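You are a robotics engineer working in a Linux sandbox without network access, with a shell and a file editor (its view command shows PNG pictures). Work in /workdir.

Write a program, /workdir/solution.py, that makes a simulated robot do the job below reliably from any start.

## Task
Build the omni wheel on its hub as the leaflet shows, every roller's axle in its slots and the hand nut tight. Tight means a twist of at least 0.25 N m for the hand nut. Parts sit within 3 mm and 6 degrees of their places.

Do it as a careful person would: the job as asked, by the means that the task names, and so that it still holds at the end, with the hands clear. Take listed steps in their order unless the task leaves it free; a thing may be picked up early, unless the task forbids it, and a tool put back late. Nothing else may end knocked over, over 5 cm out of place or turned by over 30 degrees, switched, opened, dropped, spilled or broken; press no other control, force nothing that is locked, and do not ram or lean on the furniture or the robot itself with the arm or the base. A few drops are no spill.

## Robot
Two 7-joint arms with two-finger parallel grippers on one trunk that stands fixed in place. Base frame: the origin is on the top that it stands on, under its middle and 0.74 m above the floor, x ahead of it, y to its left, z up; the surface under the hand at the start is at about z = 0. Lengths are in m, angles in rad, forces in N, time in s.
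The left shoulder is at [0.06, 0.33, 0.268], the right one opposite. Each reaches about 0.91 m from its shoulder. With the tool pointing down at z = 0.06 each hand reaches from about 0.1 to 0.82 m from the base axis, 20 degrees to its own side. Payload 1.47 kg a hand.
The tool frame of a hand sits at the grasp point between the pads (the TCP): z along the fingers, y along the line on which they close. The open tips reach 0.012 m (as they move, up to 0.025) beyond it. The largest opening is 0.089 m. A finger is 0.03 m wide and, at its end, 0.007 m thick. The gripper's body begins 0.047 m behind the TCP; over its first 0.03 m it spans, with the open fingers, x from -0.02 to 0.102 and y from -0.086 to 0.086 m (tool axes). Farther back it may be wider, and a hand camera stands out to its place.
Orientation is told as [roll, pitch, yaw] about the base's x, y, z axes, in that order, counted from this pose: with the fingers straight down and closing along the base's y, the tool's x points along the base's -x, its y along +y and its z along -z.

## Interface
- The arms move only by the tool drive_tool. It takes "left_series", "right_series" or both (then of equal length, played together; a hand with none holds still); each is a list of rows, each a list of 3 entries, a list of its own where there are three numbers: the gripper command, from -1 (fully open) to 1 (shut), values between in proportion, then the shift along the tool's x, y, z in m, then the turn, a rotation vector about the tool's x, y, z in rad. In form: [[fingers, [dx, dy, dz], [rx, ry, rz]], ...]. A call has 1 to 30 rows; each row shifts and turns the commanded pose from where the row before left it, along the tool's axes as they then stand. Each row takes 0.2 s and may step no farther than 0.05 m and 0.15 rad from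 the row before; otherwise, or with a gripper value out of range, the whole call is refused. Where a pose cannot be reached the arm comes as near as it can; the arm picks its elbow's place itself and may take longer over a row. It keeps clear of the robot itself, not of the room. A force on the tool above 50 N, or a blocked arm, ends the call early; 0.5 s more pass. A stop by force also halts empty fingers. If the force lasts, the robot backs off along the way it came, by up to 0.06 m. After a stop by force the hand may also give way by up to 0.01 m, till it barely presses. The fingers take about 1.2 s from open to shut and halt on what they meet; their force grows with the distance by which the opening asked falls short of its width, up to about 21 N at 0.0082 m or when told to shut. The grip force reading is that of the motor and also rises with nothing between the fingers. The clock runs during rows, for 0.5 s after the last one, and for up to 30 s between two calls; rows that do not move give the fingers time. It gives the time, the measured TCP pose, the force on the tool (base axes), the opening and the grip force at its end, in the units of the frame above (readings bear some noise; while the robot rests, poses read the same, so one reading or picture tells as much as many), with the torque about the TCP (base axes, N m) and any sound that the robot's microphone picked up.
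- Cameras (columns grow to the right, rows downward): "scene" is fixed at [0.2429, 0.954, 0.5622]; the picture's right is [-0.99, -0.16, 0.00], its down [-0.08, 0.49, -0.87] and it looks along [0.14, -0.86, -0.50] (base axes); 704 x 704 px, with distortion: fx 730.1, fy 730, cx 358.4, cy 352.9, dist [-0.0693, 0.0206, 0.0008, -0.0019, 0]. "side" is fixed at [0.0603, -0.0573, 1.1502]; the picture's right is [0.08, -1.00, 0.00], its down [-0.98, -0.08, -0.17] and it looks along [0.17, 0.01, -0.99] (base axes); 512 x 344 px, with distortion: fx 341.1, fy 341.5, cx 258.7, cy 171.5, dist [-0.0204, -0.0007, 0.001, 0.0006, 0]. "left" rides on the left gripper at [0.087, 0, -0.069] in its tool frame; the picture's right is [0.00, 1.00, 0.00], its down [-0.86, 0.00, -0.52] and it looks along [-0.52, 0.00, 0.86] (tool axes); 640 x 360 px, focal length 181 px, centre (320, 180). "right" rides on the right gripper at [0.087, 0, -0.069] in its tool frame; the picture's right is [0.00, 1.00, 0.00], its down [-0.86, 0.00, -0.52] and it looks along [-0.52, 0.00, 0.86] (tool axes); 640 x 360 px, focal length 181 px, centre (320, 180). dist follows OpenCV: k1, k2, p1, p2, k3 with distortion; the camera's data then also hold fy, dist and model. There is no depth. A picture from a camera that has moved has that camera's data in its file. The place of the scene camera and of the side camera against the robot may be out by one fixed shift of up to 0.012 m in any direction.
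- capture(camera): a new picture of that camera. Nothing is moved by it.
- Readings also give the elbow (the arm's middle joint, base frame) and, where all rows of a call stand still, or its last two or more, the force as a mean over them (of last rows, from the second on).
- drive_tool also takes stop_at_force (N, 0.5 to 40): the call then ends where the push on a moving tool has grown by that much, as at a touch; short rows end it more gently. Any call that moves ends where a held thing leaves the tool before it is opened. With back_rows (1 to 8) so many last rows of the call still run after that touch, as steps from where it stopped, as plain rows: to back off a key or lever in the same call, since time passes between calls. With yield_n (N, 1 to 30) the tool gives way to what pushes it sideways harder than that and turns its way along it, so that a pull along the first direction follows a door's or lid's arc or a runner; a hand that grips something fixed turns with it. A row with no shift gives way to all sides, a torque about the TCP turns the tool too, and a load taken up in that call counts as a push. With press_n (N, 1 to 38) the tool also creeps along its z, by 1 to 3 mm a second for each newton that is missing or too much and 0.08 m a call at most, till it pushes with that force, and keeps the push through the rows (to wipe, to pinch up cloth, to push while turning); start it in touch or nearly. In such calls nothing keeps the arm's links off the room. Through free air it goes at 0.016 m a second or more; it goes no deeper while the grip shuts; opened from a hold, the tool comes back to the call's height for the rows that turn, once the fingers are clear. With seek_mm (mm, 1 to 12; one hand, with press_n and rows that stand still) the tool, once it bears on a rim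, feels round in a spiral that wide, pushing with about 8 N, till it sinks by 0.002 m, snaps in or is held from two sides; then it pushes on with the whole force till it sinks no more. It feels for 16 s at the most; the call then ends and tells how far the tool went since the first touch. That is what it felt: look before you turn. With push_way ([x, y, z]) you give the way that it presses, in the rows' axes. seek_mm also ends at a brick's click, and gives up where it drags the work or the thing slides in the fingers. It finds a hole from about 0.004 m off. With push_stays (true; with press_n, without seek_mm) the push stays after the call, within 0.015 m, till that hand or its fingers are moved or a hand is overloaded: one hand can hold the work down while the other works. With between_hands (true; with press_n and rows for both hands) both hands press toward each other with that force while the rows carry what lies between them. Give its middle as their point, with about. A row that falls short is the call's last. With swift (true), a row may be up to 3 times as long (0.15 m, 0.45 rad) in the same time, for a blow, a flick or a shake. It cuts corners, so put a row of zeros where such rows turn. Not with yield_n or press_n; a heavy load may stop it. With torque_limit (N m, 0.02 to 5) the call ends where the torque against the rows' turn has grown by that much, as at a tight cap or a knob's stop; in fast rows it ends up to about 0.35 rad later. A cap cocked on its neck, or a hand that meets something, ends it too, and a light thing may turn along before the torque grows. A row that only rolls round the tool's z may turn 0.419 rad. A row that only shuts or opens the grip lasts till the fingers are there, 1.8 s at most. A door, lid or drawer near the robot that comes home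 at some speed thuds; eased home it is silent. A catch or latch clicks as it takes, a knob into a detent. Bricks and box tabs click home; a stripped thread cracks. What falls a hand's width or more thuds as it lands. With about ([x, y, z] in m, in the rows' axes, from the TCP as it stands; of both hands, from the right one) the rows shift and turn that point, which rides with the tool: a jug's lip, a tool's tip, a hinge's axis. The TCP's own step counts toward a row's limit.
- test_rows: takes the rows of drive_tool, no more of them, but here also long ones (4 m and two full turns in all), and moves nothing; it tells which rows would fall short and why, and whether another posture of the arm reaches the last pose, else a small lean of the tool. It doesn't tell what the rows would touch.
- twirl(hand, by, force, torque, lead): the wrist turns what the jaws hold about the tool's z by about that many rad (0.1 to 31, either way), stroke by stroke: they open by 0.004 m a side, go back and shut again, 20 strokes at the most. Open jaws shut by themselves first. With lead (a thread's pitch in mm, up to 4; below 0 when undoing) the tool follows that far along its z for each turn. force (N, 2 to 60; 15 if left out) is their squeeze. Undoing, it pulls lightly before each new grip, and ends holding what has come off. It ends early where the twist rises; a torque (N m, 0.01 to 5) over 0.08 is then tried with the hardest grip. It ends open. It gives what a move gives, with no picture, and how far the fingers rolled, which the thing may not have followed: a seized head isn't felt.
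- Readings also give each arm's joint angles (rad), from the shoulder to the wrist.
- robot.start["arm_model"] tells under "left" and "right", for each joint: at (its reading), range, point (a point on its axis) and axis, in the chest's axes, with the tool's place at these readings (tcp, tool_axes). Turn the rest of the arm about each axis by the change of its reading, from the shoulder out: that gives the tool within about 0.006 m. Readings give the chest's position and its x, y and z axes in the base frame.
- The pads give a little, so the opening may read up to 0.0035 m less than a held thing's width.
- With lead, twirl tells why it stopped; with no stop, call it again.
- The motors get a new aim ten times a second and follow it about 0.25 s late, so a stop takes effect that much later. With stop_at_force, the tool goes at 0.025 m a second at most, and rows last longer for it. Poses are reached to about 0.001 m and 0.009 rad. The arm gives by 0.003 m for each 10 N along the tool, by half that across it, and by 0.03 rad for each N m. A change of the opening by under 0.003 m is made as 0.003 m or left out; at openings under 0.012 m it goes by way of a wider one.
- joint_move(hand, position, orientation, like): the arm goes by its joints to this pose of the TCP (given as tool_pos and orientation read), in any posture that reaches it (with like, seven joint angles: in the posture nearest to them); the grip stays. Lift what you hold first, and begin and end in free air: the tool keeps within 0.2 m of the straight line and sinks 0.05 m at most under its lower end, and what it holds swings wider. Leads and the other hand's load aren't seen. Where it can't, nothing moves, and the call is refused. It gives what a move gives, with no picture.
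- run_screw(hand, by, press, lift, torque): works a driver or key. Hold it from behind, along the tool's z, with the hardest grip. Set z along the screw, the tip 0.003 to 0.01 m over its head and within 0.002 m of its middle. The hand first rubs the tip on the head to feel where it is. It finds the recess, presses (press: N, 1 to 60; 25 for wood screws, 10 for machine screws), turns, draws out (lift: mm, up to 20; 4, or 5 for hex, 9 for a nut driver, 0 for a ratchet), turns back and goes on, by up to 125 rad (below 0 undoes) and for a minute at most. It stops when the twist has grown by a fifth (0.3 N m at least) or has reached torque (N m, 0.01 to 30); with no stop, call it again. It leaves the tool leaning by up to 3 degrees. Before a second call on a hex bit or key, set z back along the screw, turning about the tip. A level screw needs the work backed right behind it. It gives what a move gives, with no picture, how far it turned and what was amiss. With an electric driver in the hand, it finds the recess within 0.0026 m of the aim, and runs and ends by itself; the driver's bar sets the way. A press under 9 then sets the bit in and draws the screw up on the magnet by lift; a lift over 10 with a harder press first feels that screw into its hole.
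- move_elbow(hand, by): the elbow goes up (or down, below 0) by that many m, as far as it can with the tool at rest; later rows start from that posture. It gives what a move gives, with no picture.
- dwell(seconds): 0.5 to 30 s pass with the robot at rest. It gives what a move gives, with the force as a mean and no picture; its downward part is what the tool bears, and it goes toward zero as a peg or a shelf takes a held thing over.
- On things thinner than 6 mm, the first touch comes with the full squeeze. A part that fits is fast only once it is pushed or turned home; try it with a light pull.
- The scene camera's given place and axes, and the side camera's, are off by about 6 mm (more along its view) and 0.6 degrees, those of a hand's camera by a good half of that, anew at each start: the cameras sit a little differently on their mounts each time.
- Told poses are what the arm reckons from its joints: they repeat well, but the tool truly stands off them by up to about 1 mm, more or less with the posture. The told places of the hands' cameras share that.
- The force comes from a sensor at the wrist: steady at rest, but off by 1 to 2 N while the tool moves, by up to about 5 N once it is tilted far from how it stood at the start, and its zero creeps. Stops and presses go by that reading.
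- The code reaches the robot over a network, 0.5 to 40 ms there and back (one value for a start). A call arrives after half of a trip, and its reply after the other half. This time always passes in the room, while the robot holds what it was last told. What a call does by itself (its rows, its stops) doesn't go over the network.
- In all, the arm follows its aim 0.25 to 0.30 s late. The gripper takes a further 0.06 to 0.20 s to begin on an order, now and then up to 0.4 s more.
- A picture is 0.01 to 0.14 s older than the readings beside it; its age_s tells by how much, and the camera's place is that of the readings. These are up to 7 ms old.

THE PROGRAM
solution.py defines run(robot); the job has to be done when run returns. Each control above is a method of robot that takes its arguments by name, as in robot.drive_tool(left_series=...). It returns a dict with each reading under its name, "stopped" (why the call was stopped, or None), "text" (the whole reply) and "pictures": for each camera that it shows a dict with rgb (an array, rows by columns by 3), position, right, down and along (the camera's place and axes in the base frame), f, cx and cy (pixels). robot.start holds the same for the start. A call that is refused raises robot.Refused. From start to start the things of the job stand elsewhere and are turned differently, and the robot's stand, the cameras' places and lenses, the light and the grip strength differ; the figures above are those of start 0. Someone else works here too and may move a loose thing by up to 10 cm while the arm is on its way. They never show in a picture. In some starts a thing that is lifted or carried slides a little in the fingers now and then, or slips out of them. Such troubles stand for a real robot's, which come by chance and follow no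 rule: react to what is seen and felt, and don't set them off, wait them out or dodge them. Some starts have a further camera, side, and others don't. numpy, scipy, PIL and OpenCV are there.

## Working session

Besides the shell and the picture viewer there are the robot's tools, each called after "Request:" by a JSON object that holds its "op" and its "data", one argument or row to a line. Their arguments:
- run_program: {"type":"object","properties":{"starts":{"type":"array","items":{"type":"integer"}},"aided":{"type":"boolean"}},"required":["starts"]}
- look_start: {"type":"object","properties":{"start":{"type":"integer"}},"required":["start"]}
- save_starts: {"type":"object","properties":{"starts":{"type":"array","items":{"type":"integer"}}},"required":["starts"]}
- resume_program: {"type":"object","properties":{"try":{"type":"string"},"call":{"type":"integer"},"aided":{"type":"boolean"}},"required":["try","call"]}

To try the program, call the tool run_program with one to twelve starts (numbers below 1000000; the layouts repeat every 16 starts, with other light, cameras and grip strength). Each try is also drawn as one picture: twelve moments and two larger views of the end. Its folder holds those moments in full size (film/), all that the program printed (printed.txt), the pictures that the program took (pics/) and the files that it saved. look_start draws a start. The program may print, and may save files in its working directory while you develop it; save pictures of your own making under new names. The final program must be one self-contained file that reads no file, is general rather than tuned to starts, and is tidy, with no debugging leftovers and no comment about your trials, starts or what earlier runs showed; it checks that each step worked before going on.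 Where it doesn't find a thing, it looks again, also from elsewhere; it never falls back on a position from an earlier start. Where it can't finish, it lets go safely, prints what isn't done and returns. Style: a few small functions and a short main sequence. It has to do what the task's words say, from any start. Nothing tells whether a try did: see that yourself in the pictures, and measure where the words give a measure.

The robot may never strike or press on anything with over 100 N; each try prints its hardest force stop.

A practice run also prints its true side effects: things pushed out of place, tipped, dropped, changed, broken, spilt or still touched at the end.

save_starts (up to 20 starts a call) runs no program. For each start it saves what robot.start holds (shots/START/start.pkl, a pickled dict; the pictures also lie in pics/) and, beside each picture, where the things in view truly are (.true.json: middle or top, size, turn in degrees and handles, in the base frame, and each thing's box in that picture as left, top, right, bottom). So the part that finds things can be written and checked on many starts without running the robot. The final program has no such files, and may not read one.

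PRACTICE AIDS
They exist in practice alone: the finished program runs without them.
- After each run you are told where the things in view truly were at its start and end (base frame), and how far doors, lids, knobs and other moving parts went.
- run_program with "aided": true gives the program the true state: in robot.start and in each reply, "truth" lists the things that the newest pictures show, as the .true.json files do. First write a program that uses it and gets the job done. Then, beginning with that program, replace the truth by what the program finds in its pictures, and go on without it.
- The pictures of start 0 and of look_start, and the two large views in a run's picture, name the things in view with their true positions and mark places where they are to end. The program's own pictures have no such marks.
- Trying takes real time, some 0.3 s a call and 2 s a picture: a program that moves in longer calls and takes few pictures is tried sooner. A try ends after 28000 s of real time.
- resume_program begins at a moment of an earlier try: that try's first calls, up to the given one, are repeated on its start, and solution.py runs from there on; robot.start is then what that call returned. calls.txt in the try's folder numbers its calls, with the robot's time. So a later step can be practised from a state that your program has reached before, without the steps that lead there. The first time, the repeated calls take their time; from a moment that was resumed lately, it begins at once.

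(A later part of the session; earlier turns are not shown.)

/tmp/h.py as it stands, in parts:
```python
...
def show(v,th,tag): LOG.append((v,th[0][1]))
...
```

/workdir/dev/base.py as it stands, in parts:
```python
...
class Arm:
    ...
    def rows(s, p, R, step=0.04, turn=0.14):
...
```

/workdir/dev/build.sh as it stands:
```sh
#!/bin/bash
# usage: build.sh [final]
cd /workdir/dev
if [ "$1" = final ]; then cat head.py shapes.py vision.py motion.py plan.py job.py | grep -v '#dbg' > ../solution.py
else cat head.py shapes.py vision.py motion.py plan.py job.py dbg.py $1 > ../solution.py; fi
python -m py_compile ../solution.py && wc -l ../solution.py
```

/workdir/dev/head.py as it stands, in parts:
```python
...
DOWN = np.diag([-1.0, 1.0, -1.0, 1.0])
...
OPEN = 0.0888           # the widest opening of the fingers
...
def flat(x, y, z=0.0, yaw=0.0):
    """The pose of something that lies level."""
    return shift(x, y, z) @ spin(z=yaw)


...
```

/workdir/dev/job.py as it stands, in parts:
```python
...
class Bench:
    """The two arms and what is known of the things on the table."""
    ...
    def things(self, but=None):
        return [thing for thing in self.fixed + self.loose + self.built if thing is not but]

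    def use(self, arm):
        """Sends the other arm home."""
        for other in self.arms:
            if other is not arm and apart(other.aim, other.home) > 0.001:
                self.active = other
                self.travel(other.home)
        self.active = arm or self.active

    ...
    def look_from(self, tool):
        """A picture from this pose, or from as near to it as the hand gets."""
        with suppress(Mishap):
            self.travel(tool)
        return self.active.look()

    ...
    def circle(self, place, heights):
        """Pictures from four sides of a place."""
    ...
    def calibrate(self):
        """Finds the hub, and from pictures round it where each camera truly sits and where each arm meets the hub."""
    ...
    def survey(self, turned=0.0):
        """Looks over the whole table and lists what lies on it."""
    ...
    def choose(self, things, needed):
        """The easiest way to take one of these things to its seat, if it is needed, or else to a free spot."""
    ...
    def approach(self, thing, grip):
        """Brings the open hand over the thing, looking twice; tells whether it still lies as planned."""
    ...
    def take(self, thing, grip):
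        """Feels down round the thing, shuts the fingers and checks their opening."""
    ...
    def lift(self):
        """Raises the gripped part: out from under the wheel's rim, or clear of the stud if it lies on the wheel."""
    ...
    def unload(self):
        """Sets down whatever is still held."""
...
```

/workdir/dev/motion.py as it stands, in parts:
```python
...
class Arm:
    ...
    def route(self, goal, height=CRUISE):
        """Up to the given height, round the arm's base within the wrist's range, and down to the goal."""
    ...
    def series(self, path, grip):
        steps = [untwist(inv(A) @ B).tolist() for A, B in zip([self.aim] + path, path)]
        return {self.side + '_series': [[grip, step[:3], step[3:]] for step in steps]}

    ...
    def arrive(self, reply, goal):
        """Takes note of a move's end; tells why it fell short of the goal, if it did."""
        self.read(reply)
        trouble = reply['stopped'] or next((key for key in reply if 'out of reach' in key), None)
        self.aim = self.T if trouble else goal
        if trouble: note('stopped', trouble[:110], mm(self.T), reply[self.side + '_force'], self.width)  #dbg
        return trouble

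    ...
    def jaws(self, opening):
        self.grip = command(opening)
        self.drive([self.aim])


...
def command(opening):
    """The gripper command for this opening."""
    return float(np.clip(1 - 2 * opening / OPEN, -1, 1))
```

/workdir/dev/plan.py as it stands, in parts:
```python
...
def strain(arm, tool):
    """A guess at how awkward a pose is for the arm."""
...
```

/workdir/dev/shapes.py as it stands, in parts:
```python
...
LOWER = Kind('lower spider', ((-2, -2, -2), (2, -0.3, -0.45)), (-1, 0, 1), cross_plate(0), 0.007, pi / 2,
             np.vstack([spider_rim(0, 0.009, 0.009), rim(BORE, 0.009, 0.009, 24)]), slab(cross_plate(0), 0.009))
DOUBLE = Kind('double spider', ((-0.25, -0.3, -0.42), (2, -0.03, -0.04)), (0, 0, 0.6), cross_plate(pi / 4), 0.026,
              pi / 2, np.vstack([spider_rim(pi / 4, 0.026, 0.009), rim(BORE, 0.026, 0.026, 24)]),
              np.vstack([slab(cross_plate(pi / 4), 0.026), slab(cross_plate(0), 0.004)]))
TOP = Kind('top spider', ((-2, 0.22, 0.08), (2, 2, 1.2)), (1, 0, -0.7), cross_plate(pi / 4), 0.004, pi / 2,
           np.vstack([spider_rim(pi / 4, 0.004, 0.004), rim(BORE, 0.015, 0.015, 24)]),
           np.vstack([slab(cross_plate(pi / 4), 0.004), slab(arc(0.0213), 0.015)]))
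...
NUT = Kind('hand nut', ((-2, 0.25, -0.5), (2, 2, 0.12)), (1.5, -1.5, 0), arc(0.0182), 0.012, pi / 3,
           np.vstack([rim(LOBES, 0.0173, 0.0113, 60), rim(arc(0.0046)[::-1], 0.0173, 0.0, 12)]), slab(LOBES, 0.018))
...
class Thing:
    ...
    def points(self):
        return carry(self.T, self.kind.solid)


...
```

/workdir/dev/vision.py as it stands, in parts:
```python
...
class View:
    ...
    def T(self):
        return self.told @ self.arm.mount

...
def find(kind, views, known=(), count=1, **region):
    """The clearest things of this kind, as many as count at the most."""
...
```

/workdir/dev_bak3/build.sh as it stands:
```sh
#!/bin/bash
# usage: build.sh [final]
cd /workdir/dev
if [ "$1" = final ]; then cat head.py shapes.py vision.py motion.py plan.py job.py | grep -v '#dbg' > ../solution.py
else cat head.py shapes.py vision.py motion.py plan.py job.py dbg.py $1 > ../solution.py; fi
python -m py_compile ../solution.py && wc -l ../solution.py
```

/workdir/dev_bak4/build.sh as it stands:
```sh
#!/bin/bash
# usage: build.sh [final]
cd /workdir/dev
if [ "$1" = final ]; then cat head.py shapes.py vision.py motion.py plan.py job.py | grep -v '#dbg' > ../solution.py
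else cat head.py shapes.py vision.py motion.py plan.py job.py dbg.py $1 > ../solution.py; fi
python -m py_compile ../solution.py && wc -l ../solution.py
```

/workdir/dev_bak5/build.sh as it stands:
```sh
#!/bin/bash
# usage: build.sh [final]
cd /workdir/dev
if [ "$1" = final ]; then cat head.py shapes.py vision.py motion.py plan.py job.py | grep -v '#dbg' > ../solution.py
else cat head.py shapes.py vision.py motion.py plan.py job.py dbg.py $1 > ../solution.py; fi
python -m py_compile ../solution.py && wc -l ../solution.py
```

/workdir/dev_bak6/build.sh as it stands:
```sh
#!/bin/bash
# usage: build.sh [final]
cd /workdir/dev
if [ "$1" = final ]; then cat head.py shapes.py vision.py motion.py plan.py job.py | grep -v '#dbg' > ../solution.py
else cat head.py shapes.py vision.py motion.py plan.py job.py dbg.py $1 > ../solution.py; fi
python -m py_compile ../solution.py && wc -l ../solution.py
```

Request:
{"op": "run_program", "data": {
  "starts": [1001,2018,3035,4052,5069,6086,7103,8120,9137,10154,11171,12188]
}}

```text
start 1001: the program ran to its end; ended at 680 s after 474 calls; force stops 0; side effects: none; picture: runs/030_start1001/film.png
truly, at the start (base frame, m): lower spider middle [0.24, 0.16, 0.005], turned 3.0 degrees; double spider middle [0.417, 0.243, 0.013], turned -59.0 degrees; top spider middle [0.416, 0.475, 0.008], turned -160.0 degrees; wheel roller middle [0.142, -0.253, 0.014], turned -147.0 degrees; wheel roller middle [0.479, 0.107, 0.014], turned 98.0 degrees; wheel roller middle [0.555, -0.241, 0.014], turned 102.0 degrees; wheel roller middle [0.545, -0.15, 0.014], turned -132.0 degrees; wheel roller middle [0.433, 0.022, 0.014], turned 55.0 degrees; wheel roller middle [0.143, -0.052, 0.014], turned -41.0 degrees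; wheel roller middle [0.254, -0.048, 0.014], turned -135.0 degrees; wheel roller middle [0.544, 0.034, 0.014], turned 92.0 degrees; thick washer middle [0.19, 0.046, 0.005], turned 132.0 degrees; hand nut middle [0.306, -0.38, 0.009], turned -47.0 degrees; wheel hub middle [0.295, 0.05, 0.062], turned -90.0 degrees; wheel leaflet middle [0.698, 0.024, 0.133], turned -89.0 degrees; tennis ball middle [0.252, 0.35, 0.037], turned 60.0 degrees
truly, at the end (base frame, m): lower spider middle [0.295, 0.05, 0.04], turned -2.0 degrees; double spider middle [0.295, 0.05, 0.058], turned -92.0 degrees; top spider middle [0.295, 0.05, 0.078], turned 88.0 degrees; wheel roller middle [0.263, 0.084, 0.068], turned -47.0 degrees; wheel roller middle [0.248, 0.052, 0.042], turned -2.0 degrees; wheel roller middle [0.327, 0.016, 0.068], turned 133.0 degrees; wheel roller middle [0.261, 0.019, 0.068], turned 43.0 degrees; wheel roller middle [0.293, 0.004, 0.042], turned -92.0 degrees; wheel roller middle [0.329, 0.083, 0.068], turned 43.0 degrees; wheel roller middle [0.342, 0.049, 0.042], turned 178.0 degrees; wheel roller middle [0.297, 0.097, 0.042], turned -92.0 degrees; thick washer middle [0.295, 0.05, 0.09], turned -75.0 degrees; hand nut middle [0.295, 0.05, 0.104], turned 169.0 degrees; tennis ball middle [0.252, 0.35, 0.037], turned 60.0 degrees; small green dish middle [0.252, 0.35, 0.01], turned -120.0 degrees
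The wheel is built.

start 2018: the program ran to its end; ended at 716 s after 509 calls; force stops 0; side effects: none; picture: runs/030_start2018/film.png
truly, at the start (base frame, m): lower spider middle [0.128, 0.158, 0.005], turned 141.0 degrees; double spider middle [0.414, 0.159, 0.013], turned -99.0 degrees; top spider middle [0.439, 0.414, 0.008], turned -99.0 degrees; wheel roller middle [0.195, -0.11, 0.014], turned 55.0 degrees; wheel roller middle [0.114, -0.229, 0.014], turned 125.0 degrees; wheel roller middle [0.543, -0.255, 0.014], turned -99.0 degrees; wheel roller middle [0.4, -0.283, 0.018], turned 171.0 degrees; wheel roller middle [0.239, -0.037, 0.014], turned 120.0 degrees; wheel roller middle [0.246, -0.379, 0.014], turned -122.0 degrees; wheel roller middle [0.561, -0.052, 0.014], turned -157.0 degrees; wheel roller middle [0.352, -0.02, 0.014], turned -82.0 degrees; thick washer middle [0.42, 0.034, 0.005], turned 166.0 degrees; hand nut middle [0.551, 0.199, 0.009], turned -36.0 degrees; wheel hub middle [0.295, 0.05, 0.062], turned -90.0 degrees; tennis ball middle [0.289, 0.367, 0.037], turned 112.0 degrees; wheel leaflet middle [0.71, -0.006, 0.133], turned -90.0 degrees
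truly, at the end (base frame, m): lower spider middle [0.295, 0.05, 0.04], turned 92.0 degrees; double spider middle [0.295, 0.05, 0.058], turned -178.0 degrees; top spider middle [0.295, 0.05, 0.078], turned -178.0 degrees; wheel roller middle [0.248, 0.049, 0.042], turned -178.0 degrees; wheel roller middle [0.33, 0.018, 0.068], turned -43.0 degrees; wheel roller middle [0.327, 0.085, 0.068], turned -133.0 degrees; wheel roller middle [0.342, 0.052, 0.042], turned -178.0 degrees; wheel roller middle [0.264, 0.016, 0.068], turned 47.0 degrees; wheel roller middle [0.261, 0.082, 0.068], turned 137.0 degrees; wheel roller middle [0.297, 0.003, 0.042], turned 92.0 degrees; wheel roller middle [0.294, 0.097, 0.042], turned 92.0 degrees; thick washer middle [0.295, 0.05, 0.09], turned 130.0 degrees; hand nut middle [0.295, 0.05, 0.104], turned -80.0 degrees; tennis ball middle [0.289, 0.367, 0.037], turned 112.0 degrees; small green dish middle [0.289, 0.367, 0.01], turned -68.0 degrees
The wheel is built.

start 3035: the program ran to its end; ended at 675 s after 468 calls; force stops 0; side effects: none; picture: runs/030_start3035/film.png
truly, at the start (base frame, m): lower spider middle [0.17, 0.048, 0.005], turned -116.0 degrees; double spider middle [0.454, 0.126, 0.013], turned 67.0 degrees; top spider middle [0.504, 0.328, 0.008], turned 103.0 degrees; wheel roller middle [0.163, -0.03, 0.014], turned -101.0 degrees; wheel roller middle [0.172, -0.234, 0.014], turned -90.0 degrees; wheel roller middle [0.383, -0.126, 0.015], turned -64.0 degrees; wheel roller middle [0.227, -0.475, 0.014], turned 9.0 degrees; wheel roller middle [0.154, -0.09, 0.014], turned 120.0 degrees; wheel roller middle [0.431, -0.457, 0.014], turned -85.0 degrees; wheel roller middle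 [0.47, -0.167, 0.014], turned -12.0 degrees; wheel roller middle [0.413, -0.013, 0.014], turned 161.0 degrees; thick washer middle [0.511, -0.038, 0.005], turned -127.0 degrees; hand nut middle [0.498, -0.31, 0.009], turned -104.0 degrees; wheel hub middle [0.295, -0.05, 0.062], turned -90.0 degrees
truly, at the end (base frame, m): lower spider middle [0.295, -0.05, 0.04], turned -179.0 degrees; double spider middle [0.295, -0.05, 0.058], turned 1.0 degrees; top spider middle [0.295, -0.05, 0.078], turned 1.0 degrees; wheel roller middle [0.295, -0.003, 0.042], turned 91.0 degrees; wheel roller middle [0.263, -0.084, 0.068], turned -133.0 degrees; wheel roller middle [0.342, -0.049, 0.042], turned 1.0 degrees; wheel roller middle [0.329, -0.082, 0.068], turned -44.0 degrees; wheel roller middle [0.296, -0.097, 0.042], turned 91.0 degrees; wheel roller middle [0.262, -0.017, 0.068], turned -43.0 degrees; wheel roller middle [0.328, -0.016, 0.068], turned 46.0 degrees; wheel roller middle [0.248, -0.051, 0.042], turned 1.0 degrees; thick washer middle [0.296, -0.05, 0.09], turned 4.0 degrees; hand nut middle [0.295, -0.05, 0.104], turned 101.0 degrees
The wheel is built.

start 4052: the program ran to its end; ended at 862 s after 577 calls; force stops 0; side effects: none; picture: runs/030_start4052/film.png
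truly, at the start (base frame, m): lower spider middle [0.182, 0.184, 0.005], turned -142.0 degrees; double spider middle [0.382, 0.226, 0.013], turned -20.0 degrees; top spider middle [0.371, 0.491, 0.008], turned -145.0 degrees; wheel roller middle [0.061, 0.094, 0.014], turned 31.0 degrees; wheel roller middle [0.357, -0.272, 0.022], turned 116.0 degrees; wheel roller middle [0.369, -0.059, 0.016], turned -3.0 degrees; wheel roller middle [0.197, -0.274, 0.014], turned 63.0 degrees; wheel roller middle [0.496, -0.294, 0.014], turned 51.0 degrees; wheel roller middle [0.321, -0.045, 0.014], turned -129.0 degrees; wheel roller middle [0.071, -0.076, 0.014], turned 73.0 degrees; wheel roller middle [0.368, 0.073, 0.014], turned -161.0 degrees; thick washer middle [0.116, 0.017, 0.005], turned 91.0 degrees; hand nut middle [0.453, 0.01, 0.009], turned 26.0 degrees; wheel hub middle [0.245, 0.05, 0.062], turned -90.0 degrees; wheel leaflet middle [0.63, 0.062, 0.133], turned -89.0 degrees; tennis ball middle [0.188, 0.378, 0.037], turned 66.0 degrees
truly, at the end (base frame, m): lower spider middle [0.245, 0.05, 0.04], turned 91.0 degrees; double spider middle [0.245, 0.05, 0.058], turned 1.0 degrees; top spider middle [0.245, 0.05, 0.078], turned 91.0 degrees; wheel roller middle [0.291, 0.051, 0.042], turned 1.0 degrees; wheel roller middle [0.277, 0.084, 0.068], turned 46.0 degrees; wheel roller middle [0.246, 0.003, 0.042], turned 91.0 degrees; wheel roller middle [0.279, 0.017, 0.068], turned -44.0 degrees; wheel roller middle [0.243, 0.097, 0.042], turned 91.0 degrees; wheel roller middle [0.211, 0.082, 0.068], turned -44.0 degrees; wheel roller middle [0.212, 0.016, 0.068], turned -134.0 degrees; wheel roller middle [0.198, 0.049, 0.042], turned 2.0 degrees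; thick washer middle [0.244, 0.05, 0.09], turned -115.0 degrees; hand nut middle [0.245, 0.05, 0.104], turned -8.0 degrees; tennis ball middle [0.188, 0.378, 0.037], turned 66.0 degrees; small green dish middle [0.188, 0.378, 0.01], turned -114.0 degrees
lower spider: stopped in row 6 (left hand): the held thing left the tool; the commanded pose is now the measured one
The wheel is built.

start 5069: the program ran to its end; ended at 866 s after 648 calls; force stops 0; side effects: none; picture: runs/030_start5069/film.png
truly, at the start (base frame, m): lower spider middle [0.151, 0.147, 0.005], turned 24.0 degrees; double spider middle [0.485, 0.089, 0.013], turned -148.0 degrees; top spider middle [0.409, 0.285, 0.008], turned 88.0 degrees; wheel roller middle [0.337, 0.074, 0.014], turned -4.0 degrees; wheel roller middle [0.509, -0.303, 0.014], turned 82.0 degrees; wheel roller middle [0.425, -0.06, 0.014], turned -32.0 degrees; wheel roller middle [0.165, -0.154, 0.014], turned -30.0 degrees; wheel roller middle [0.269, -0.287, 0.015], turned -80.0 degrees; wheel roller middle [0.233, -0.15, 0.014], turned 171.0 degrees; wheel roller middle [0.3, -0.512, 0.014], turned 122.0 degrees; wheel roller middle [0.346, -0.285, 0.018], turned 104.0 degrees; thick washer middle [0.206, -0.029, 0.005], turned 80.0 degrees; hand nut middle [0.286, 0.16, 0.009], turned -7.0 degrees; wheel hub middle [0.295, -0.05, 0.062], turned -90.0 degrees; tennis ball middle [0.215, 0.289, 0.037], turned 97.0 degrees; wheel leaflet middle [0.695, -0.022, 0.133], turned -87.0 degrees
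truly, at the end (base frame, m): lower spider middle [0.295, -0.05, 0.04], turned -88.0 degrees; double spider middle [0.295, -0.05, 0.058], turned -179.0 degrees; top spider middle [0.295, -0.05, 0.078], turned 2.0 degrees; wheel roller middle [0.248, -0.051, 0.042], turned -178.0 degrees; wheel roller middle [0.261, -0.018, 0.068], turned 136.0 degrees; wheel roller middle [0.294, -0.003, 0.042], turned 92.0 degrees; wheel roller middle [0.263, -0.084, 0.068], turned -134.0 degrees; wheel roller middle [0.296, -0.097, 0.042], turned -88.0 degrees; wheel roller middle [0.342, -0.049, 0.042], turned -178.0 degrees; wheel roller middle [0.327, -0.016, 0.068], turned -134.0 degrees; wheel roller middle [0.329, -0.083, 0.068], turned 136.0 degrees; thick washer middle [0.295, -0.05, 0.09], turned -138.0 degrees; hand nut middle [0.295, -0.05, 0.104], turned -12.0 degrees; tennis ball middle [0.215, 0.289, 0.037], turned 97.0 degrees; small green dish middle [0.215, 0.289, 0.01], turned -83.0 degrees
roller: stopped in row 3 (right hand): the held thing left the tool; the commanded pose is now the measured one
swing refused (187.3 -167.0 190.0 y-30) [ 0.51 -1.32  0.19  3.94  0.07  0.13 -0.  ]
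roller: left hand out of reach, approached as far as the arm can
roller: stopped in row 1 (right hand): the held thing left the tool; the commanded pose is now the measured one
The wheel is built.

start 6086: the program ran to its end; ended at 690 s after 500 calls; force stops 0; side effects: none; picture: runs/030_start6086/film.png
truly, at the start (base frame, m): lower spider middle [0.059, 0.147, 0.005], turned 43.0 degrees; double spider middle [0.411, 0.277, 0.013], turned -165.0 degrees; top spider middle [0.372, 0.509, 0.008], turned 164.0 degrees; wheel roller middle [0.175, -0.034, 0.014], turned -6.0 degrees; wheel roller middle [0.467, 0.133, 0.014], turned -153.0 degrees; wheel roller middle [0.303, -0.134, 0.018], turned 77.0 degrees; wheel roller middle [0.263, -0.267, 0.015], turned -32.0 degrees; wheel roller middle [0.447, -0.121, 0.014], turned 71.0 degrees; wheel roller middle [0.357, 0.039, 0.014], turned 138.0 degrees; wheel roller middle [0.488, -0.013, 0.014], turned -37.0 degrees; wheel roller middle [0.152, 0.031, 0.014], turned -96.0 degrees; thick washer middle [0.357, 0.162, 0.005], turned -7.0 degrees; hand nut middle [0.254, 0.019, 0.009], turned -61.0 degrees; wheel hub middle [0.245, 0.1, 0.062], turned -90.0 degrees; wheel leaflet middle [0.648, 0.142, 0.133], turned -86.0 degrees
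truly, at the end (base frame, m): lower spider middle [0.245, 0.1, 0.04], turned 1.0 degrees; double spider middle [0.245, 0.1, 0.058], turned -179.0 degrees; top spider middle [0.245, 0.1, 0.078], turned 1.0 degrees; wheel roller middle [0.246, 0.053, 0.042], turned -89.0 degrees; wheel roller middle [0.277, 0.134, 0.068], turned -134.0 degrees; wheel roller middle [0.279, 0.068, 0.068], turned 136.0 degrees; wheel roller middle [0.212, 0.066, 0.068], turned -134.0 degrees; wheel roller middle [0.198, 0.099, 0.042], turned -179.0 degrees; wheel roller middle [0.244, 0.147, 0.042], turned -89.0 degrees; wheel roller middle [0.292, 0.101, 0.042], turned 1.0 degrees; wheel roller middle [0.211, 0.133, 0.068], turned -44.0 degrees; thick washer middle [0.245, 0.1, 0.09], turned 52.0 degrees; hand nut middle [0.245, 0.1, 0.104], turned -135.0 degrees; tennis ball middle [0.128, 0.444, 0.037], turned 82.0 degrees; small green dish middle [0.128, 0.444, 0.01], turned -98.0 degrees
The wheel is built.

start 7103: the program ran to its end; ended at 721 s after 483 calls; force stops 0; side effects: none; picture: runs/030_start7103/film.png
truly, at the start (base frame, m): lower spider middle [0.153, 0.196, 0.005], turned -142.0 degrees; double spider middle [0.428, 0.239, 0.013], turned 159.0 degrees; top spider middle [0.405, 0.42, 0.008], turned 148.0 degrees; wheel roller middle [0.567, -0.236, 0.014], turned 130.0 degrees; wheel roller middle [0.368, -0.023, 0.014], turned 19.0 degrees; wheel roller middle [0.12, -0.091, 0.014], turned -140.0 degrees; wheel roller middle [0.179, -0.007, 0.014], turned 84.0 degrees; wheel roller middle [0.448, -0.049, 0.014], turned 15.0 degrees; wheel roller middle [0.202, -0.222, 0.014], turned 156.0 degrees; wheel roller middle [0.295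, -0.377, 0.014], turned -48.0 degrees; wheel roller middle [0.314, -0.125, 0.018], turned -72.0 degrees; thick washer middle [0.554, 0.096, 0.005], turned 120.0 degrees; hand nut middle [0.384, 0.081, 0.009], turned -114.0 degrees; wheel hub middle [0.295, 0.05, 0.062], turned -90.0 degrees; wheel leaflet middle [0.703, 0.068, 0.133], turned -91.0 degrees
truly, at the end (base frame, m): lower spider middle [0.295, 0.05, 0.04], turned -89.0 degrees; double spider middle [0.295, 0.05, 0.058], turned 91.0 degrees; top spider middle [0.295, 0.05, 0.078], turned 91.0 degrees; wheel roller middle [0.294, 0.098, 0.042], turned -89.0 degrees; wheel roller middle [0.329, 0.018, 0.068], turned -44.0 degrees; wheel roller middle [0.327, 0.084, 0.068], turned -133.0 degrees; wheel roller middle [0.248, 0.049, 0.042], turned 1.0 degrees; wheel roller middle [0.296, 0.003, 0.042], turned -88.0 degrees; wheel roller middle [0.262, 0.017, 0.068], turned 46.0 degrees; wheel roller middle [0.343, 0.051, 0.042], turned 1.0 degrees; wheel roller middle [0.261, 0.083, 0.068], turned 136.0 degrees; thick washer middle [0.296, 0.05, 0.09], turned -84.0 degrees; hand nut middle [0.295, 0.05, 0.104], turned 104.0 degrees; tennis ball middle [0.196, 0.411, 0.037], turned 72.0 degrees; small green dish middle [0.196, 0.411, 0.01], turned -108.0 degrees
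The wheel is built.

start 8120: the program ran to its end; ended at 766 s after 550 calls; force stops 0; side effects: none; picture: runs/030_start8120/film.png
truly, at the start (base frame, m): lower spider middle [0.409, 0.147, 0.005], turned -10.0 degrees; double spider middle [0.432, 0.307, 0.013], turned -84.0 degrees; top spider middle [0.438, 0.47, 0.008], turned 5.0 degrees; wheel roller middle [0.287, 0.265, 0.014], turned 53.0 degrees; wheel roller middle [0.242, -0.352, 0.014], turned -156.0 degrees; wheel roller middle [0.344, -0.32, 0.014], turned -144.0 degrees; wheel roller middle [0.375, 0.029, 0.014], turned 127.0 degrees; wheel roller middle [0.402, 0.098, 0.015], turned 98.0 degrees; wheel roller middle [0.186, -0.041, 0.014], turned -99.0 degrees; wheel roller middle [0.452, -0.22, 0.014], turned 91.0 degrees; wheel roller middle [0.229, -0.265, 0.014], turned -133.0 degrees; thick washer middle [0.098, -0.053, 0.005], turned -28.0 degrees; hand nut middle [0.465, -0.156, 0.009], turned -75.0 degrees; wheel hub middle [0.245, 0.1, 0.062], turned -90.0 degrees; wheel leaflet middle [0.638, 0.047, 0.133], turned -85.0 degrees; tennis ball middle [0.219, 0.381, 0.037], turned 61.0 degrees
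truly, at the end (base frame, m): lower spider middle [0.245, 0.1, 0.04], turned -89.0 degrees; double spider middle [0.245, 0.1, 0.058], turned -89.0 degrees; top spider middle [0.245, 0.1, 0.078], turned -89.0 degrees; wheel roller middle [0.277, 0.134, 0.068], turned 46.0 degrees; wheel roller middle [0.211, 0.133, 0.068], turned -44.0 degrees; wheel roller middle [0.212, 0.066, 0.068], turned 46.0 degrees; wheel roller middle [0.198, 0.099, 0.042], turned 1.0 degrees; wheel roller middle [0.246, 0.053, 0.042], turned 91.0 degrees; wheel roller middle [0.292, 0.101, 0.042], turned -179.0 degrees; wheel roller middle [0.244, 0.147, 0.042], turned -89.0 degrees; wheel roller middle [0.279, 0.067, 0.068], turned 136.0 degrees; thick washer middle [0.245, 0.1, 0.09], turned -144.0 degrees; hand nut middle [0.245, 0.1, 0.104], turned -77.0 degrees; tennis ball middle [0.219, 0.381, 0.037], turned 61.0 degrees; small green dish middle [0.219, 0.381, 0.01], turned -119.0 degrees
roller: stopped in row 10 (right hand): the held thing left the tool; the commanded pose is now the measured one
The wheel is built.

start 9137: the program ran to its end; ended at 681 s after 469 calls; force stops 0; side effects: none; picture: runs/030_start9137/film.png
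truly, at the start (base frame, m): lower spider middle [0.137, -0.046, 0.005], turned 56.0 degrees; double spider middle [0.435, -0.002, 0.013], turned -55.0 degrees; top spider middle [0.398, 0.209, 0.008], turned -32.0 degrees; wheel roller middle [0.211, -0.264, 0.014], turned 49.0 degrees; wheel roller middle [0.19, -0.346, 0.014], turned 21.0 degrees; wheel roller middle [0.322, -0.614, 0.014], turned -32.0 degrees; wheel roller middle [0.476, -0.454, 0.014], turned -1.0 degrees; wheel roller middle [0.379, -0.258, 0.016], turned -163.0 degrees; wheel roller middle [0.532, -0.381, 0.014], turned 7.0 degrees; wheel roller middle [0.209, -0.18, 0.014], turned 168.0 degrees; wheel roller middle [0.305, -0.33, 0.018], turned -118.0 degrees; thick washer middle [0.541, -0.256, 0.005], turned -179.0 degrees; hand nut middle [0.449, -0.208, 0.009], turned 116.0 degrees; wheel hub middle [0.295, -0.15, 0.062], turned -90.0 degrees; tennis ball middle [0.178, 0.149, 0.037], turned 63.0 degrees; small green dish middle [0.178, 0.149, 0.01], turned -117.0 degrees
truly, at the end (base frame, m): lower spider middle [0.295, -0.15, 0.04], turned -89.0 degrees; double spider middle [0.295, -0.15, 0.058], turned 1.0 degrees; top spider middle [0.295, -0.15, 0.078], turned -89.0 degrees; wheel roller middle [0.328, -0.116, 0.068], turned 46.0 degrees; wheel roller middle [0.329, -0.182, 0.068], turned -44.0 degrees; wheel roller middle [0.262, -0.117, 0.068], turned 136.0 degrees; wheel roller middle [0.248, -0.151, 0.042], turned -179.0 degrees; wheel roller middle [0.263, -0.184, 0.068], turned 46.0 degrees; wheel roller middle [0.296, -0.197, 0.042], turned -89.0 degrees; wheel roller middle [0.342, -0.149, 0.042], turned -179.0 degrees; wheel roller middle [0.294, -0.103, 0.042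], turned -89.0 degrees; thick washer middle [0.295, -0.15, 0.09], turned -72.0 degrees; hand nut middle [0.295, -0.15, 0.104], turned -15.0 degrees
The wheel is built.

start 10154: the program ran to its end; ended at 702 s after 509 calls; force stops 0; side effects: none; picture: runs/030_start10154/film.png
truly, at the start (base frame, m): lower spider middle [0.192, 0.171, 0.005], turned -100.0 degrees; double spider middle [0.443, 0.123, 0.013], turned -103.0 degrees; top spider middle [0.412, 0.411, 0.008], turned 161.0 degrees; wheel roller middle [0.231, -0.056, 0.014], turned 99.0 degrees; wheel roller middle [0.17, 0.012, 0.014], turned -58.0 degrees; wheel roller middle [0.408, -0.4, 0.014], turned -82.0 degrees; wheel roller middle [0.314, -0.353, 0.014], turned -150.0 degrees; wheel roller middle [0.218, -0.128, 0.014], turned 77.0 degrees; wheel roller middle [0.444, 0.0, 0.014], turned -92.0 degrees; wheel roller middle [0.544, -0.181, 0.014], turned 153.0 degrees; wheel roller middle [0.145, -0.193, 0.014], turned 29.0 degrees; thick washer middle [0.314, 0.131, 0.005], turned -84.0 degrees; hand nut middle [0.52, -0.017, 0.009], turned 36.0 degrees; wheel hub middle [0.295, 0.05, 0.062], turned -90.0 degrees; wheel leaflet middle [0.696, 0.049, 0.133], turned -89.0 degrees
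truly, at the end (base frame, m): lower spider middle [0.295, 0.05, 0.04], turned 91.0 degrees; double spider middle [0.295, 0.05, 0.058], turned -88.0 degrees; top spider middle [0.295, 0.05, 0.078], turned 91.0 degrees; wheel roller middle [0.342, 0.051, 0.042], turned -179.0 degrees; wheel roller middle [0.294, 0.097, 0.042], turned 91.0 degrees; wheel roller middle [0.248, 0.049, 0.042], turned 1.0 degrees; wheel roller middle [0.296, 0.003, 0.042], turned 92.0 degrees; wheel roller middle [0.327, 0.084, 0.068], turned 46.0 degrees; wheel roller middle [0.261, 0.082, 0.068], turned -43.0 degrees; wheel roller middle [0.329, 0.018, 0.068], turned 137.0 degrees; wheel roller middle [0.263, 0.016, 0.068], turned 47.0 degrees; thick washer middle [0.295, 0.05, 0.09], turned 176.0 degrees; hand nut middle [0.295, 0.05, 0.104], turned 42.0 degrees; tennis ball middle [0.225, 0.404, 0.037], turned 58.0 degrees; small green dish middle [0.225, 0.404, 0.01], turned -122.0 degrees
roller: left hand out of reach, approached as far as the arm can
The wheel is built.

start 11171: the program ran to its end; ended at 657 s after 468 calls; force stops 0; side effects: none; picture: runs/030_start11171/film.png
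truly, at the start (base frame, m): lower spider middle [0.284, 0.453, 0.005], turned -78.0 degrees; double spider middle [0.436, 0.357, 0.013], turned -7.0 degrees; top spider middle [0.481, 0.563, 0.008], turned -4.0 degrees; wheel roller middle [0.237, -0.15, 0.014], turned 64.0 degrees; wheel roller middle [0.132, 0.077, 0.014], turned 34.0 degrees; wheel roller middle [0.144, 0.212, 0.014], turned -137.0 degrees; wheel roller middle [0.541, 0.076, 0.014], turned -36.0 degrees; wheel roller middle [0.165, 0.324, 0.014], turned 6.0 degrees; wheel roller middle [0.432, 0.239, 0.014], turned 34.0 degrees; wheel roller middle [0.311, 0.151, 0.014], turned 109.0 degrees; wheel roller middle [0.545, -0.027, 0.014], turned -5.0 degrees; thick washer middle [0.523, 0.237, 0.005], turned 83.0 degrees; hand nut middle [0.216, 0.129, 0.009], turned 108.0 degrees; wheel hub middle [0.295, 0.25, 0.062], turned -90.0 degrees; wheel leaflet middle [0.684, 0.301, 0.133], turned -89.0 degrees; tennis ball middle [0.13, 0.523, 0.037], turned 126.0 degrees
truly, at the end (base frame, m): lower spider middle [0.295, 0.25, 0.04], turned -89.0 degrees; double spider middle [0.295, 0.25, 0.058], turned -88.0 degrees; top spider middle [0.295, 0.25, 0.078], turned 1.0 degrees; wheel roller middle [0.329, 0.218, 0.068], turned -43.0 degrees; wheel roller middle [0.248, 0.249, 0.042], turned 1.0 degrees; wheel roller middle [0.261, 0.282, 0.068], turned 137.0 degrees; wheel roller middle [0.327, 0.284, 0.068], turned 47.0 degrees; wheel roller middle [0.263, 0.216, 0.068], turned -133.0 degrees; wheel roller middle [0.294, 0.297, 0.042], turned 91.0 degrees; wheel roller middle [0.296, 0.203, 0.042], turned 91.0 degrees; wheel roller middle [0.342, 0.251, 0.042], turned 1.0 degrees; thick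 washer middle [0.295, 0.25, 0.09], turned 79.0 degrees; hand nut middle [0.295, 0.25, 0.104], turned 48.0 degrees; tennis ball middle [0.13, 0.523, 0.037], turned 126.0 degrees; small green dish middle [0.13, 0.523, 0.01], turned -54.0 degrees; wheel hub middle [0.295, 0.25, 0.062], turned -89.0 degrees
The wheel is built.

start 12188: the program ran to its end; ended at 715 s after 500 calls; force stops 0; side effects: none; picture: runs/030_start12188/film.png
truly, at the start (base frame, m): lower spider middle [0.123, 0.188, 0.005], turned 122.0 degrees; double spider middle [0.414, 0.318, 0.013], turned -86.0 degrees; top spider middle [0.455, 0.491, 0.008], turned 123.0 degrees; wheel roller middle [0.293, 0.278, 0.014], turned 62.0 degrees; wheel roller middle [0.536, 0.054, 0.014], turned 153.0 degrees; wheel roller middle [0.502, -0.043, 0.014], turned -131.0 degrees; wheel roller middle [0.58, -0.117, 0.014], turned 124.0 degrees; wheel roller middle [0.237, -0.278, 0.014], turned 1.0 degrees; wheel roller middle [0.238, 0.036, 0.014], turned 88.0 degrees; wheel roller middle [0.492, -0.167, 0.014], turned 58.0 degrees; wheel roller middle [0.439, 0.072, 0.014], turned 48.0 degrees; thick washer middle [0.5, 0.14, 0.005], turned -88.0 degrees; hand nut middle [0.433, 0.161, 0.009], turned 68.0 degrees; wheel hub middle [0.295, 0.15, 0.062], turned -90.0 degrees; tennis ball middle [0.159, 0.446, 0.037], turned 92.0 degrees; wheel leaflet middle [0.703, 0.191, 0.133], turned -92.0 degrees
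truly, at the end (base frame, m): lower spider middle [0.295, 0.15, 0.04], turned 91.0 degrees; double spider middle [0.295, 0.15, 0.058], turned -89.0 degrees; top spider middle [0.295, 0.15, 0.078], turned 1.0 degrees; wheel roller middle [0.329, 0.117, 0.068], turned -43.0 degrees; wheel roller middle [0.327, 0.184, 0.068], turned -134.0 degrees; wheel roller middle [0.248, 0.149, 0.042], turned 2.0 degrees; wheel roller middle [0.261, 0.182, 0.068], turned -44.0 degrees; wheel roller middle [0.263, 0.116, 0.068], turned -134.0 degrees; wheel roller middle [0.294, 0.197, 0.042], turned 91.0 degrees; wheel roller middle [0.342, 0.151, 0.042], turned 2.0 degrees; wheel roller middle [0.296, 0.103, 0.042], turned -89.0 degrees; thick washer middle [0.295, 0.15, 0.09], turned 45.0 degrees; hand nut middle [0.295, 0.15, 0.104], turned 45.0 degrees; tennis ball middle [0.159, 0.446, 0.037], turned 92.0 degrees; small green dish middle [0.159, 0.446, 0.01], turned -88.0 degrees
roller: stopped in row 1 (left hand): the held thing left the tool; the commanded pose is now the measured one
The wheel is built.
```

```bash
cd /workdir; cat > dev/x4.py <<'E'
# experiment: how do parts land when they leave the moving hand?
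def _run(robot):
    rng = np.random.default_rng(int(robot.start['pictures']['left']['rgb'].sum()))
    bench = Bench(robot); bench.use(None); bench.calibrate(); bench.survey()
    out = []
    for kind in [NUT] * 8 + [TOP] * 2 + [LOWER] * 2 + [DOUBLE] * 2:
        thing = next(t for t in bench.loose if t.kind is kind)
        try:
            for _ in range(3):
                thing, grip, target, final = bench.choose([thing], False)
                if bench.approach(thing, grip): break
            bench.take(thing, grip); bench.lift(); arm = bench.active
            pts = np.vstack([t.points() for t in bench.things(thing)])[:, :2]; size = norm(kind.solid[:, :2], axis=1).max()
            for _ in range(3000):
                goal = flat(rng.uniform(.2, .5), arm.sign * rng.uniform(-.15, .45), .16, rng.uniform(0, 6.3)) @ DOWN
                if strain(arm, goal) > .5: continue
                path = arm.route(goal); k = len(path) - 5
                if k >= 4 and len(path) < 30 and all(strain(arm, T) < 2 for T in path) and min(norm(pts - T[:2, 3], axis=1).min() for T in path[k:k + 4]) > size + .005: break
            S = arm.series(path, 1.0); rows = S[arm.side + '_series']
            for r in rows[k:]: r[0] = command(grip.width + .006)
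            arm.arrive(robot.drive_tool(**S), path[-1]); bench.load = bench.held = None; arm.jaws(OPEN); robot.dwell(seconds=1.5)
            t = [t for t in robot.capture(camera=arm.side)['truth'] if kind.name in t['name']]
            if not t: bench.look_from(flat(*path[k + 1][:2, 3], .25, pi) @ DOWN); t = [t for t in robot.capture(camera=arm.side)['truth'] if kind.name in t['name']]
            c = t[0]['centre']; thing.T = flat(c[0], c[1], 0)
            v = bench.circle(thing.T, [.17])[0]
            f = find(kind, [v], [], centre=c[:2], half=(.1, .1))
            if f: thing.T = f[0].T
            show(v, [(kind, thing.T)], 'drop%d' % round(c[2] * 1000), 3, 50)
            out.append(f'{kind.name[:3]} z{c[2] * 1000:.0f} d{norm(c[:2] - path[k + 1][:2, 3]) * 1000:.0f}' + ('' if f else '?'))
        except (Mishap, IndexError, robot.Refused) as e:
            out.append(f'{kind.name[:3]} {str(e)[:20]}'); bench.unload()
    print('R', ', '.join(out[:8])); print('R', ', '.join(out[8:]))
E
dev/build.sh x4.py
```

```text
1309 ../solution.py
```

Request:
{"op": "run_program", "data": {
  "starts": [32,35,42,44,47],
  "aided": true
}}

```text
start 32: the program ran to its end; ended at 327 s after 285 calls; force stops 0; side effects: wh lower was dropped, not set down; wh middle was dropped, not set down; picture: runs/031_start32/film.png
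truly, at the start (base frame, m): lower spider middle [0.248, 0.155, 0.005], turned -129.0 degrees; double spider middle [0.493, 0.187, 0.013], turned -102.0 degrees; top spider middle [0.447, 0.426, 0.008], turned 20.0 degrees; wheel roller middle [0.368, -0.371, 0.014], turned 8.0 degrees; wheel roller middle [0.56, -0.302, 0.014], turned -79.0 degrees; wheel roller middle [0.156, -0.087, 0.014], turned -47.0 degrees; wheel roller middle [0.22, 0.012, 0.014], turned -13.0 degrees; wheel roller middle [0.267, -0.105, 0.014], turned 104.0 degrees; wheel roller middle [0.496, -0.132, 0.014], turned 104.0 degrees; wheel roller middle [0.129, -0.211, 0.014], turned -94.0 degrees; wheel roller middle [0.484, -0.055, 0.014], turned -101.0 degrees; thick washer middle [0.442, 0.036, 0.005], turned 97.0 degrees; hand nut middle [0.573, -0.225, 0.009], turned 71.0 degrees; wheel hub middle [0.295, 0.0, 0.062], turned -90.0 degrees; wheel leaflet middle [0.687, 0.069, 0.133], turned -91.0 degrees
truly, at the end (base frame, m): lower spider middle [0.243, 0.148, 0.005], turned 145.0 degrees; double spider middle [0.434, 0.164, 0.013], turned 9.0 degrees; top spider middle [0.445, 0.404, 0.008], turned -7.0 degrees; wheel roller middle [0.368, -0.371, 0.014], turned 8.0 degrees; wheel roller middle [0.56, -0.302, 0.014], turned -79.0 degrees; wheel roller middle [0.156, -0.087, 0.014], turned -47.0 degrees; wheel roller middle [0.22, 0.012, 0.014], turned -13.0 degrees; wheel roller middle [0.267, -0.105, 0.014], turned 104.0 degrees; wheel roller middle [0.496, -0.132, 0.014], turned 104.0 degrees; wheel roller middle [0.129, -0.211, 0.014], turned -94.0 degrees; wheel roller middle [0.484, -0.055, 0.014], turned -101.0 degrees; thick washer middle [0.442, 0.036, 0.005], turned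 97.0 degrees; hand nut middle [0.286, 0.232, 0.009], turned 48.0 degrees; wheel hub middle [0.295, 0.0, 0.062], turned -90.0 degrees; tennis ball middle [0.27, 0.31, 0.037], turned 88.0 degrees; small green dish middle [0.27, 0.311, 0.01], turned -92.0 degrees
swing refused (280.0 -580.0 280.0 y31) [ 0.33 -0.85  0.28  1.75  0.   -0.    0.  ]
R han z10 d63, han z9 d129, han there is no way to t, han there is no way to t, han there is no way to t, han there is no way to t, han there is no wa
R top z8 d3, top z8 d8, low z5 d1, low z5 d4, dou z13 d2, dou z13 d8

start 35: the program ran to its end; ended at 348 s after 295 calls; force stops 0; side effects: wh lower was dropped, not set down; wh middle was dropped, not set down; picture: runs/031_start35/film.png
truly, at the start (base frame, m): lower spider middle [0.284, 0.453, 0.005], turned -78.0 degrees; double spider middle [0.435, 0.358, 0.013], turned -7.0 degrees; top spider middle [0.48, 0.563, 0.008], turned -4.0 degrees; wheel roller middle [0.237, -0.15, 0.014], turned 64.0 degrees; wheel roller middle [0.132, 0.078, 0.014], turned 34.0 degrees; wheel roller middle [0.144, 0.212, 0.014], turned -137.0 degrees; wheel roller middle [0.541, 0.076, 0.014], turned -36.0 degrees; wheel roller middle [0.165, 0.324, 0.014], turned 6.0 degrees; wheel roller middle [0.432, 0.239, 0.014], turned 34.0 degrees; wheel roller middle [0.311, 0.151, 0.014], turned 109.0 degrees; wheel roller middle [0.545, -0.027, 0.014], turned -5.0 degrees; thick washer middle [0.523, 0.238, 0.005], turned 83.0 degrees; hand nut middle [0.215, 0.129, 0.009], turned 108.0 degrees; tennis ball middle [0.13, 0.523, 0.037], turned 126.0 degrees; wheel hub middle [0.295, 0.25, 0.062], turned -90.0 degrees; small green dish middle [0.13, 0.523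, 0.01], turned -54.0 degrees
truly, at the end (base frame, m): lower spider middle [0.299, 0.388, 0.005], turned 110.0 degrees; double spider middle [0.451, 0.365, 0.013], turned 160.0 degrees; top spider middle [0.2, -0.008, 0.008], turned 16.0 degrees; wheel roller middle [0.237, -0.15, 0.014], turned 64.0 degrees; wheel roller middle [0.132, 0.078, 0.014], turned 34.0 degrees; wheel roller middle [0.144, 0.212, 0.014], turned -137.0 degrees; wheel roller middle [0.541, 0.076, 0.014], turned -36.0 degrees; wheel roller middle [0.165, 0.324, 0.014], turned 6.0 degrees; wheel roller middle [0.432, 0.239, 0.014], turned 34.0 degrees; wheel roller middle [0.284, 0.159, 0.014], turned 65.0 degrees; wheel roller middle [0.545, -0.027, 0.014], turned -5.0 degrees; thick washer middle [0.523, 0.238, 0.005], turned 83.0 degrees; hand nut middle [0.157, 0.161, 0.009], turned -130.0 degrees; wheel hub middle [0.295, 0.25, 0.062], turned -90.0 degrees; wheel leaflet middle [0.684, 0.301, 0.133], turned -89.0 degrees; tennis ball middle [0.13, 0.523, 0.037], turned 126.0 degrees
swing refused (158.6 160.2 190.0 y-70) [ 0.5   1.37  0.19  5.73 -0.   -0.    0.  ]
R han z9 d171, han z9 d121, han right hand out of re, han right hand out of re, han right hand out of re, han right hand out of re, han right hand out
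R top the rows must be a l, top z8 d11, low z5 d2, low z5 d6, dou z13 d7, dou z13 d8

start 42: the program ran to its end; ended at 478 s after 425 calls; force stops 0; side effects: wh lower was dropped, not set down; wh middle was dropped, not set down; picture: runs/031_start42/film.png
truly, at the start (base frame, m): lower spider middle [0.192, 0.171, 0.005], turned -100.0 degrees; double spider middle [0.443, 0.123, 0.013], turned -103.0 degrees; top spider middle [0.412, 0.411, 0.008], turned 161.0 degrees; wheel roller middle [0.231, -0.056, 0.014], turned 99.0 degrees; wheel roller middle [0.17, 0.012, 0.014], turned -58.0 degrees; wheel roller middle [0.408, -0.4, 0.014], turned -82.0 degrees; wheel roller middle [0.314, -0.353, 0.014], turned -150.0 degrees; wheel roller middle [0.218, -0.128, 0.014], turned 77.0 degrees; wheel roller middle [0.444, 0.0, 0.014], turned -92.0 degrees; wheel roller middle [0.544, -0.181, 0.014], turned 153.0 degrees; wheel roller middle [0.145, -0.193, 0.014], turned 29.0 degrees; thick washer middle [0.314, 0.131, 0.005], turned -84.0 degrees; hand nut middle [0.52, -0.017, 0.009], turned 36.0 degrees; wheel hub middle [0.295, 0.05, 0.062], turned -90.0 degrees; wheel leaflet middle [0.696, 0.049, 0.133], turned -89.0 degrees
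truly, at the end (base frame, m): lower spider middle [0.502, -0.345, 0.005], turned -17.0 degrees; double spider middle [0.479, 0.086, 0.013], turned -122.0 degrees; top spider middle [0.375, 0.394, 0.008], turned 127.0 degrees; wheel roller middle [0.231, -0.056, 0.014], turned 99.0 degrees; wheel roller middle [0.17, 0.012, 0.014], turned -58.0 degrees; wheel roller middle [0.408, -0.4, 0.014], turned -82.0 degrees; wheel roller middle [0.314, -0.353, 0.014], turned -150.0 degrees; wheel roller middle [0.218, -0.128, 0.014], turned 77.0 degrees; wheel roller middle [0.444, 0.0, 0.014], turned -92.0 degrees; wheel roller middle [0.544, -0.181, 0.014], turned 153.0 degrees; wheel roller middle [0.145, -0.193, 0.014], turned 29.0 degrees; thick washer middle [0.314, 0.131, 0.005], turned -83.0 degrees; hand nut middle [0.28, 0.145, 0.009], turned 1.0 degrees; wheel hub middle [0.295, 0.05, 0.062], turned -90.0 degrees; wheel leaflet middle [0.696, 0.049, 0.133], turned -89.0 degrees; tennis ball middle [0.225, 0.404, 0.037], turned 58.0 degrees
R han z9 d17, han z9 d163, han z9 d6, han z9 d2, han z9 d31, han z9 d175, han left hand out of rea, han z9 d197
R top z8 d8, top z8 d13, low z5 d44, low z5 d2, dou z13 d3, dou z13 d8

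start 44: the program ran to its end; ended at 301 s after 270 calls; force stops 0; side effects: wh lower was dropped, not set down; wh middle was dropped, not set down; picture: runs/031_start44/film.png
truly, at the start (base frame, m): lower spider middle [0.123, 0.188, 0.005], turned 122.0 degrees; double spider middle [0.414, 0.318, 0.013], turned -86.0 degrees; top spider middle [0.455, 0.491, 0.008], turned 123.0 degrees; wheel roller middle [0.293, 0.278, 0.014], turned 62.0 degrees; wheel roller middle [0.536, 0.054, 0.014], turned 153.0 degrees; wheel roller middle [0.502, -0.043, 0.014], turned -131.0 degrees; wheel roller middle [0.58, -0.117, 0.014], turned 124.0 degrees; wheel roller middle [0.237, -0.278, 0.014], turned 1.0 degrees; wheel roller middle [0.238, 0.036, 0.014], turned 88.0 degrees; wheel roller middle [0.492, -0.167, 0.014], turned 58.0 degrees; wheel roller middle [0.439, 0.072, 0.014], turned 48.0 degrees; thick washer middle [0.5, 0.14, 0.005], turned -88.0 degrees; hand nut middle [0.433, 0.161, 0.009], turned 68.0 degrees; wheel hub middle [0.295, 0.15, 0.062], turned -90.0 degrees; tennis ball middle [0.159, 0.446, 0.037], turned 92.0 degrees; wheel leaflet middle [0.703, 0.191, 0.133], turned -92.0 degrees
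truly, at the end (base frame, m): lower spider middle [0.203, -0.077, 0.005], turned 177.0 degrees; double spider middle [0.42, 0.306, 0.013], turned 14.0 degrees; top spider middle [0.309, 0.404, 0.008], turned 67.0 degrees; wheel roller middle [0.293, 0.278, 0.014], turned 62.0 degrees; wheel roller middle [0.537, 0.013, 0.015], turned -95.0 degrees; wheel roller middle [0.502, -0.043, 0.014], turned -131.0 degrees; wheel roller middle [0.58, -0.117, 0.014], turned 124.0 degrees; wheel roller middle [0.237, -0.278, 0.014], turned 1.0 degrees; wheel roller middle [0.238, 0.036, 0.014], turned 88.0 degrees; wheel roller middle [0.492, -0.167, 0.014], turned 58.0 degrees; wheel roller middle [0.439, 0.072, 0.014], turned 48.0 degrees; thick washer middle [0.5, 0.14, 0.005], turned -88.0 degrees; hand nut middle [0.532, 0.075, 0.009], turned 161.0 degrees; wheel hub middle [0.295, 0.15, 0.062], turned -90.0 degrees; wheel leaflet middle [0.703, 0.191, 0.133], turned -92.0 degrees; tennis ball middle [0.159, 0.446, 0.037], turned 92.0 degrees
R han z9 d2, han z9 d122, han there is no way to t, han there is no way to t, han there is no way to t, han there is no way to t, han there is no way 
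R top z8 d6, top z8 d6, low z5 d17, low z5 d6, dou z13 d6, dou z13 d17

start 47: the program ran to its end; ended at 490 s after 442 calls; force stops 0; side effects: wh lower was dropped, not set down; wh middle was dropped, not set down; picture: runs/031_start47/film.png
truly, at the start (base frame, m): lower spider middle [0.153, 0.196, 0.005], turned -142.0 degrees; double spider middle [0.428, 0.239, 0.013], turned 159.0 degrees; top spider middle [0.405, 0.42, 0.008], turned 148.0 degrees; wheel roller middle [0.567, -0.236, 0.014], turned 130.0 degrees; wheel roller middle [0.368, -0.023, 0.014], turned 19.0 degrees; wheel roller middle [0.12, -0.091, 0.014], turned -140.0 degrees; wheel roller middle [0.179, -0.007, 0.014], turned 84.0 degrees; wheel roller middle [0.448, -0.049, 0.014], turned 15.0 degrees; wheel roller middle [0.202, -0.222, 0.014], turned 156.0 degrees; wheel roller middle [0.295, -0.377, 0.014], turned -48.0 degrees; wheel roller middle [0.314, -0.125, 0.018], turned -72.0 degrees; thick washer middle [0.554, 0.096, 0.005], turned 120.0 degrees; hand nut middle [0.384, 0.081, 0.009], turned -114.0 degrees; wheel hub middle [0.295, 0.05, 0.062], turned -90.0 degrees; wheel leaflet middle [0.703, 0.068, 0.133], turned -91.0 degrees
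truly, at the end (base frame, m): lower spider middle [0.429, 0.089, 0.005], turned -122.0 degrees; double spider middle [0.447, -0.419, 0.013], turned -97.0 degrees; top spider middle [0.369, 0.38, 0.008], turned -135.0 degrees; wheel roller middle [0.567, -0.236, 0.014], turned 130.0 degrees; wheel roller middle [0.368, -0.023, 0.014], turned 19.0 degrees; wheel roller middle [0.12, -0.091, 0.014], turned -140.0 degrees; wheel roller middle [0.179, -0.007, 0.014], turned 84.0 degrees; wheel roller middle [0.448, -0.049, 0.014], turned 15.0 degrees; wheel roller middle [0.202, -0.222, 0.014], turned 156.0 degrees; wheel roller middle [0.295, -0.377, 0.014], turned -48.0 degrees; wheel roller middle [0.314, -0.125, 0.018], turned -72.0 degrees; thick washer middle [0.554, 0.096, 0.005], turned 120.0 degrees; hand nut middle [0.277, -0.438, 0.009], turned -81.0 degrees; tennis ball middle [0.196, 0.411, 0.037], turned 72.0 degrees; small green dish middle [0.196, 0.411, 0.01], turned -108.0 degrees
R han z13 d260, han z9 d97, han z9 d77, han z9 d78, han z9 d4, han z9 d85, han z9 d36, han z9 d185
R top z8 d17, top z8 d1, low z5 d14, low z5 d8, dou z13 d16, dou z13 d5
```

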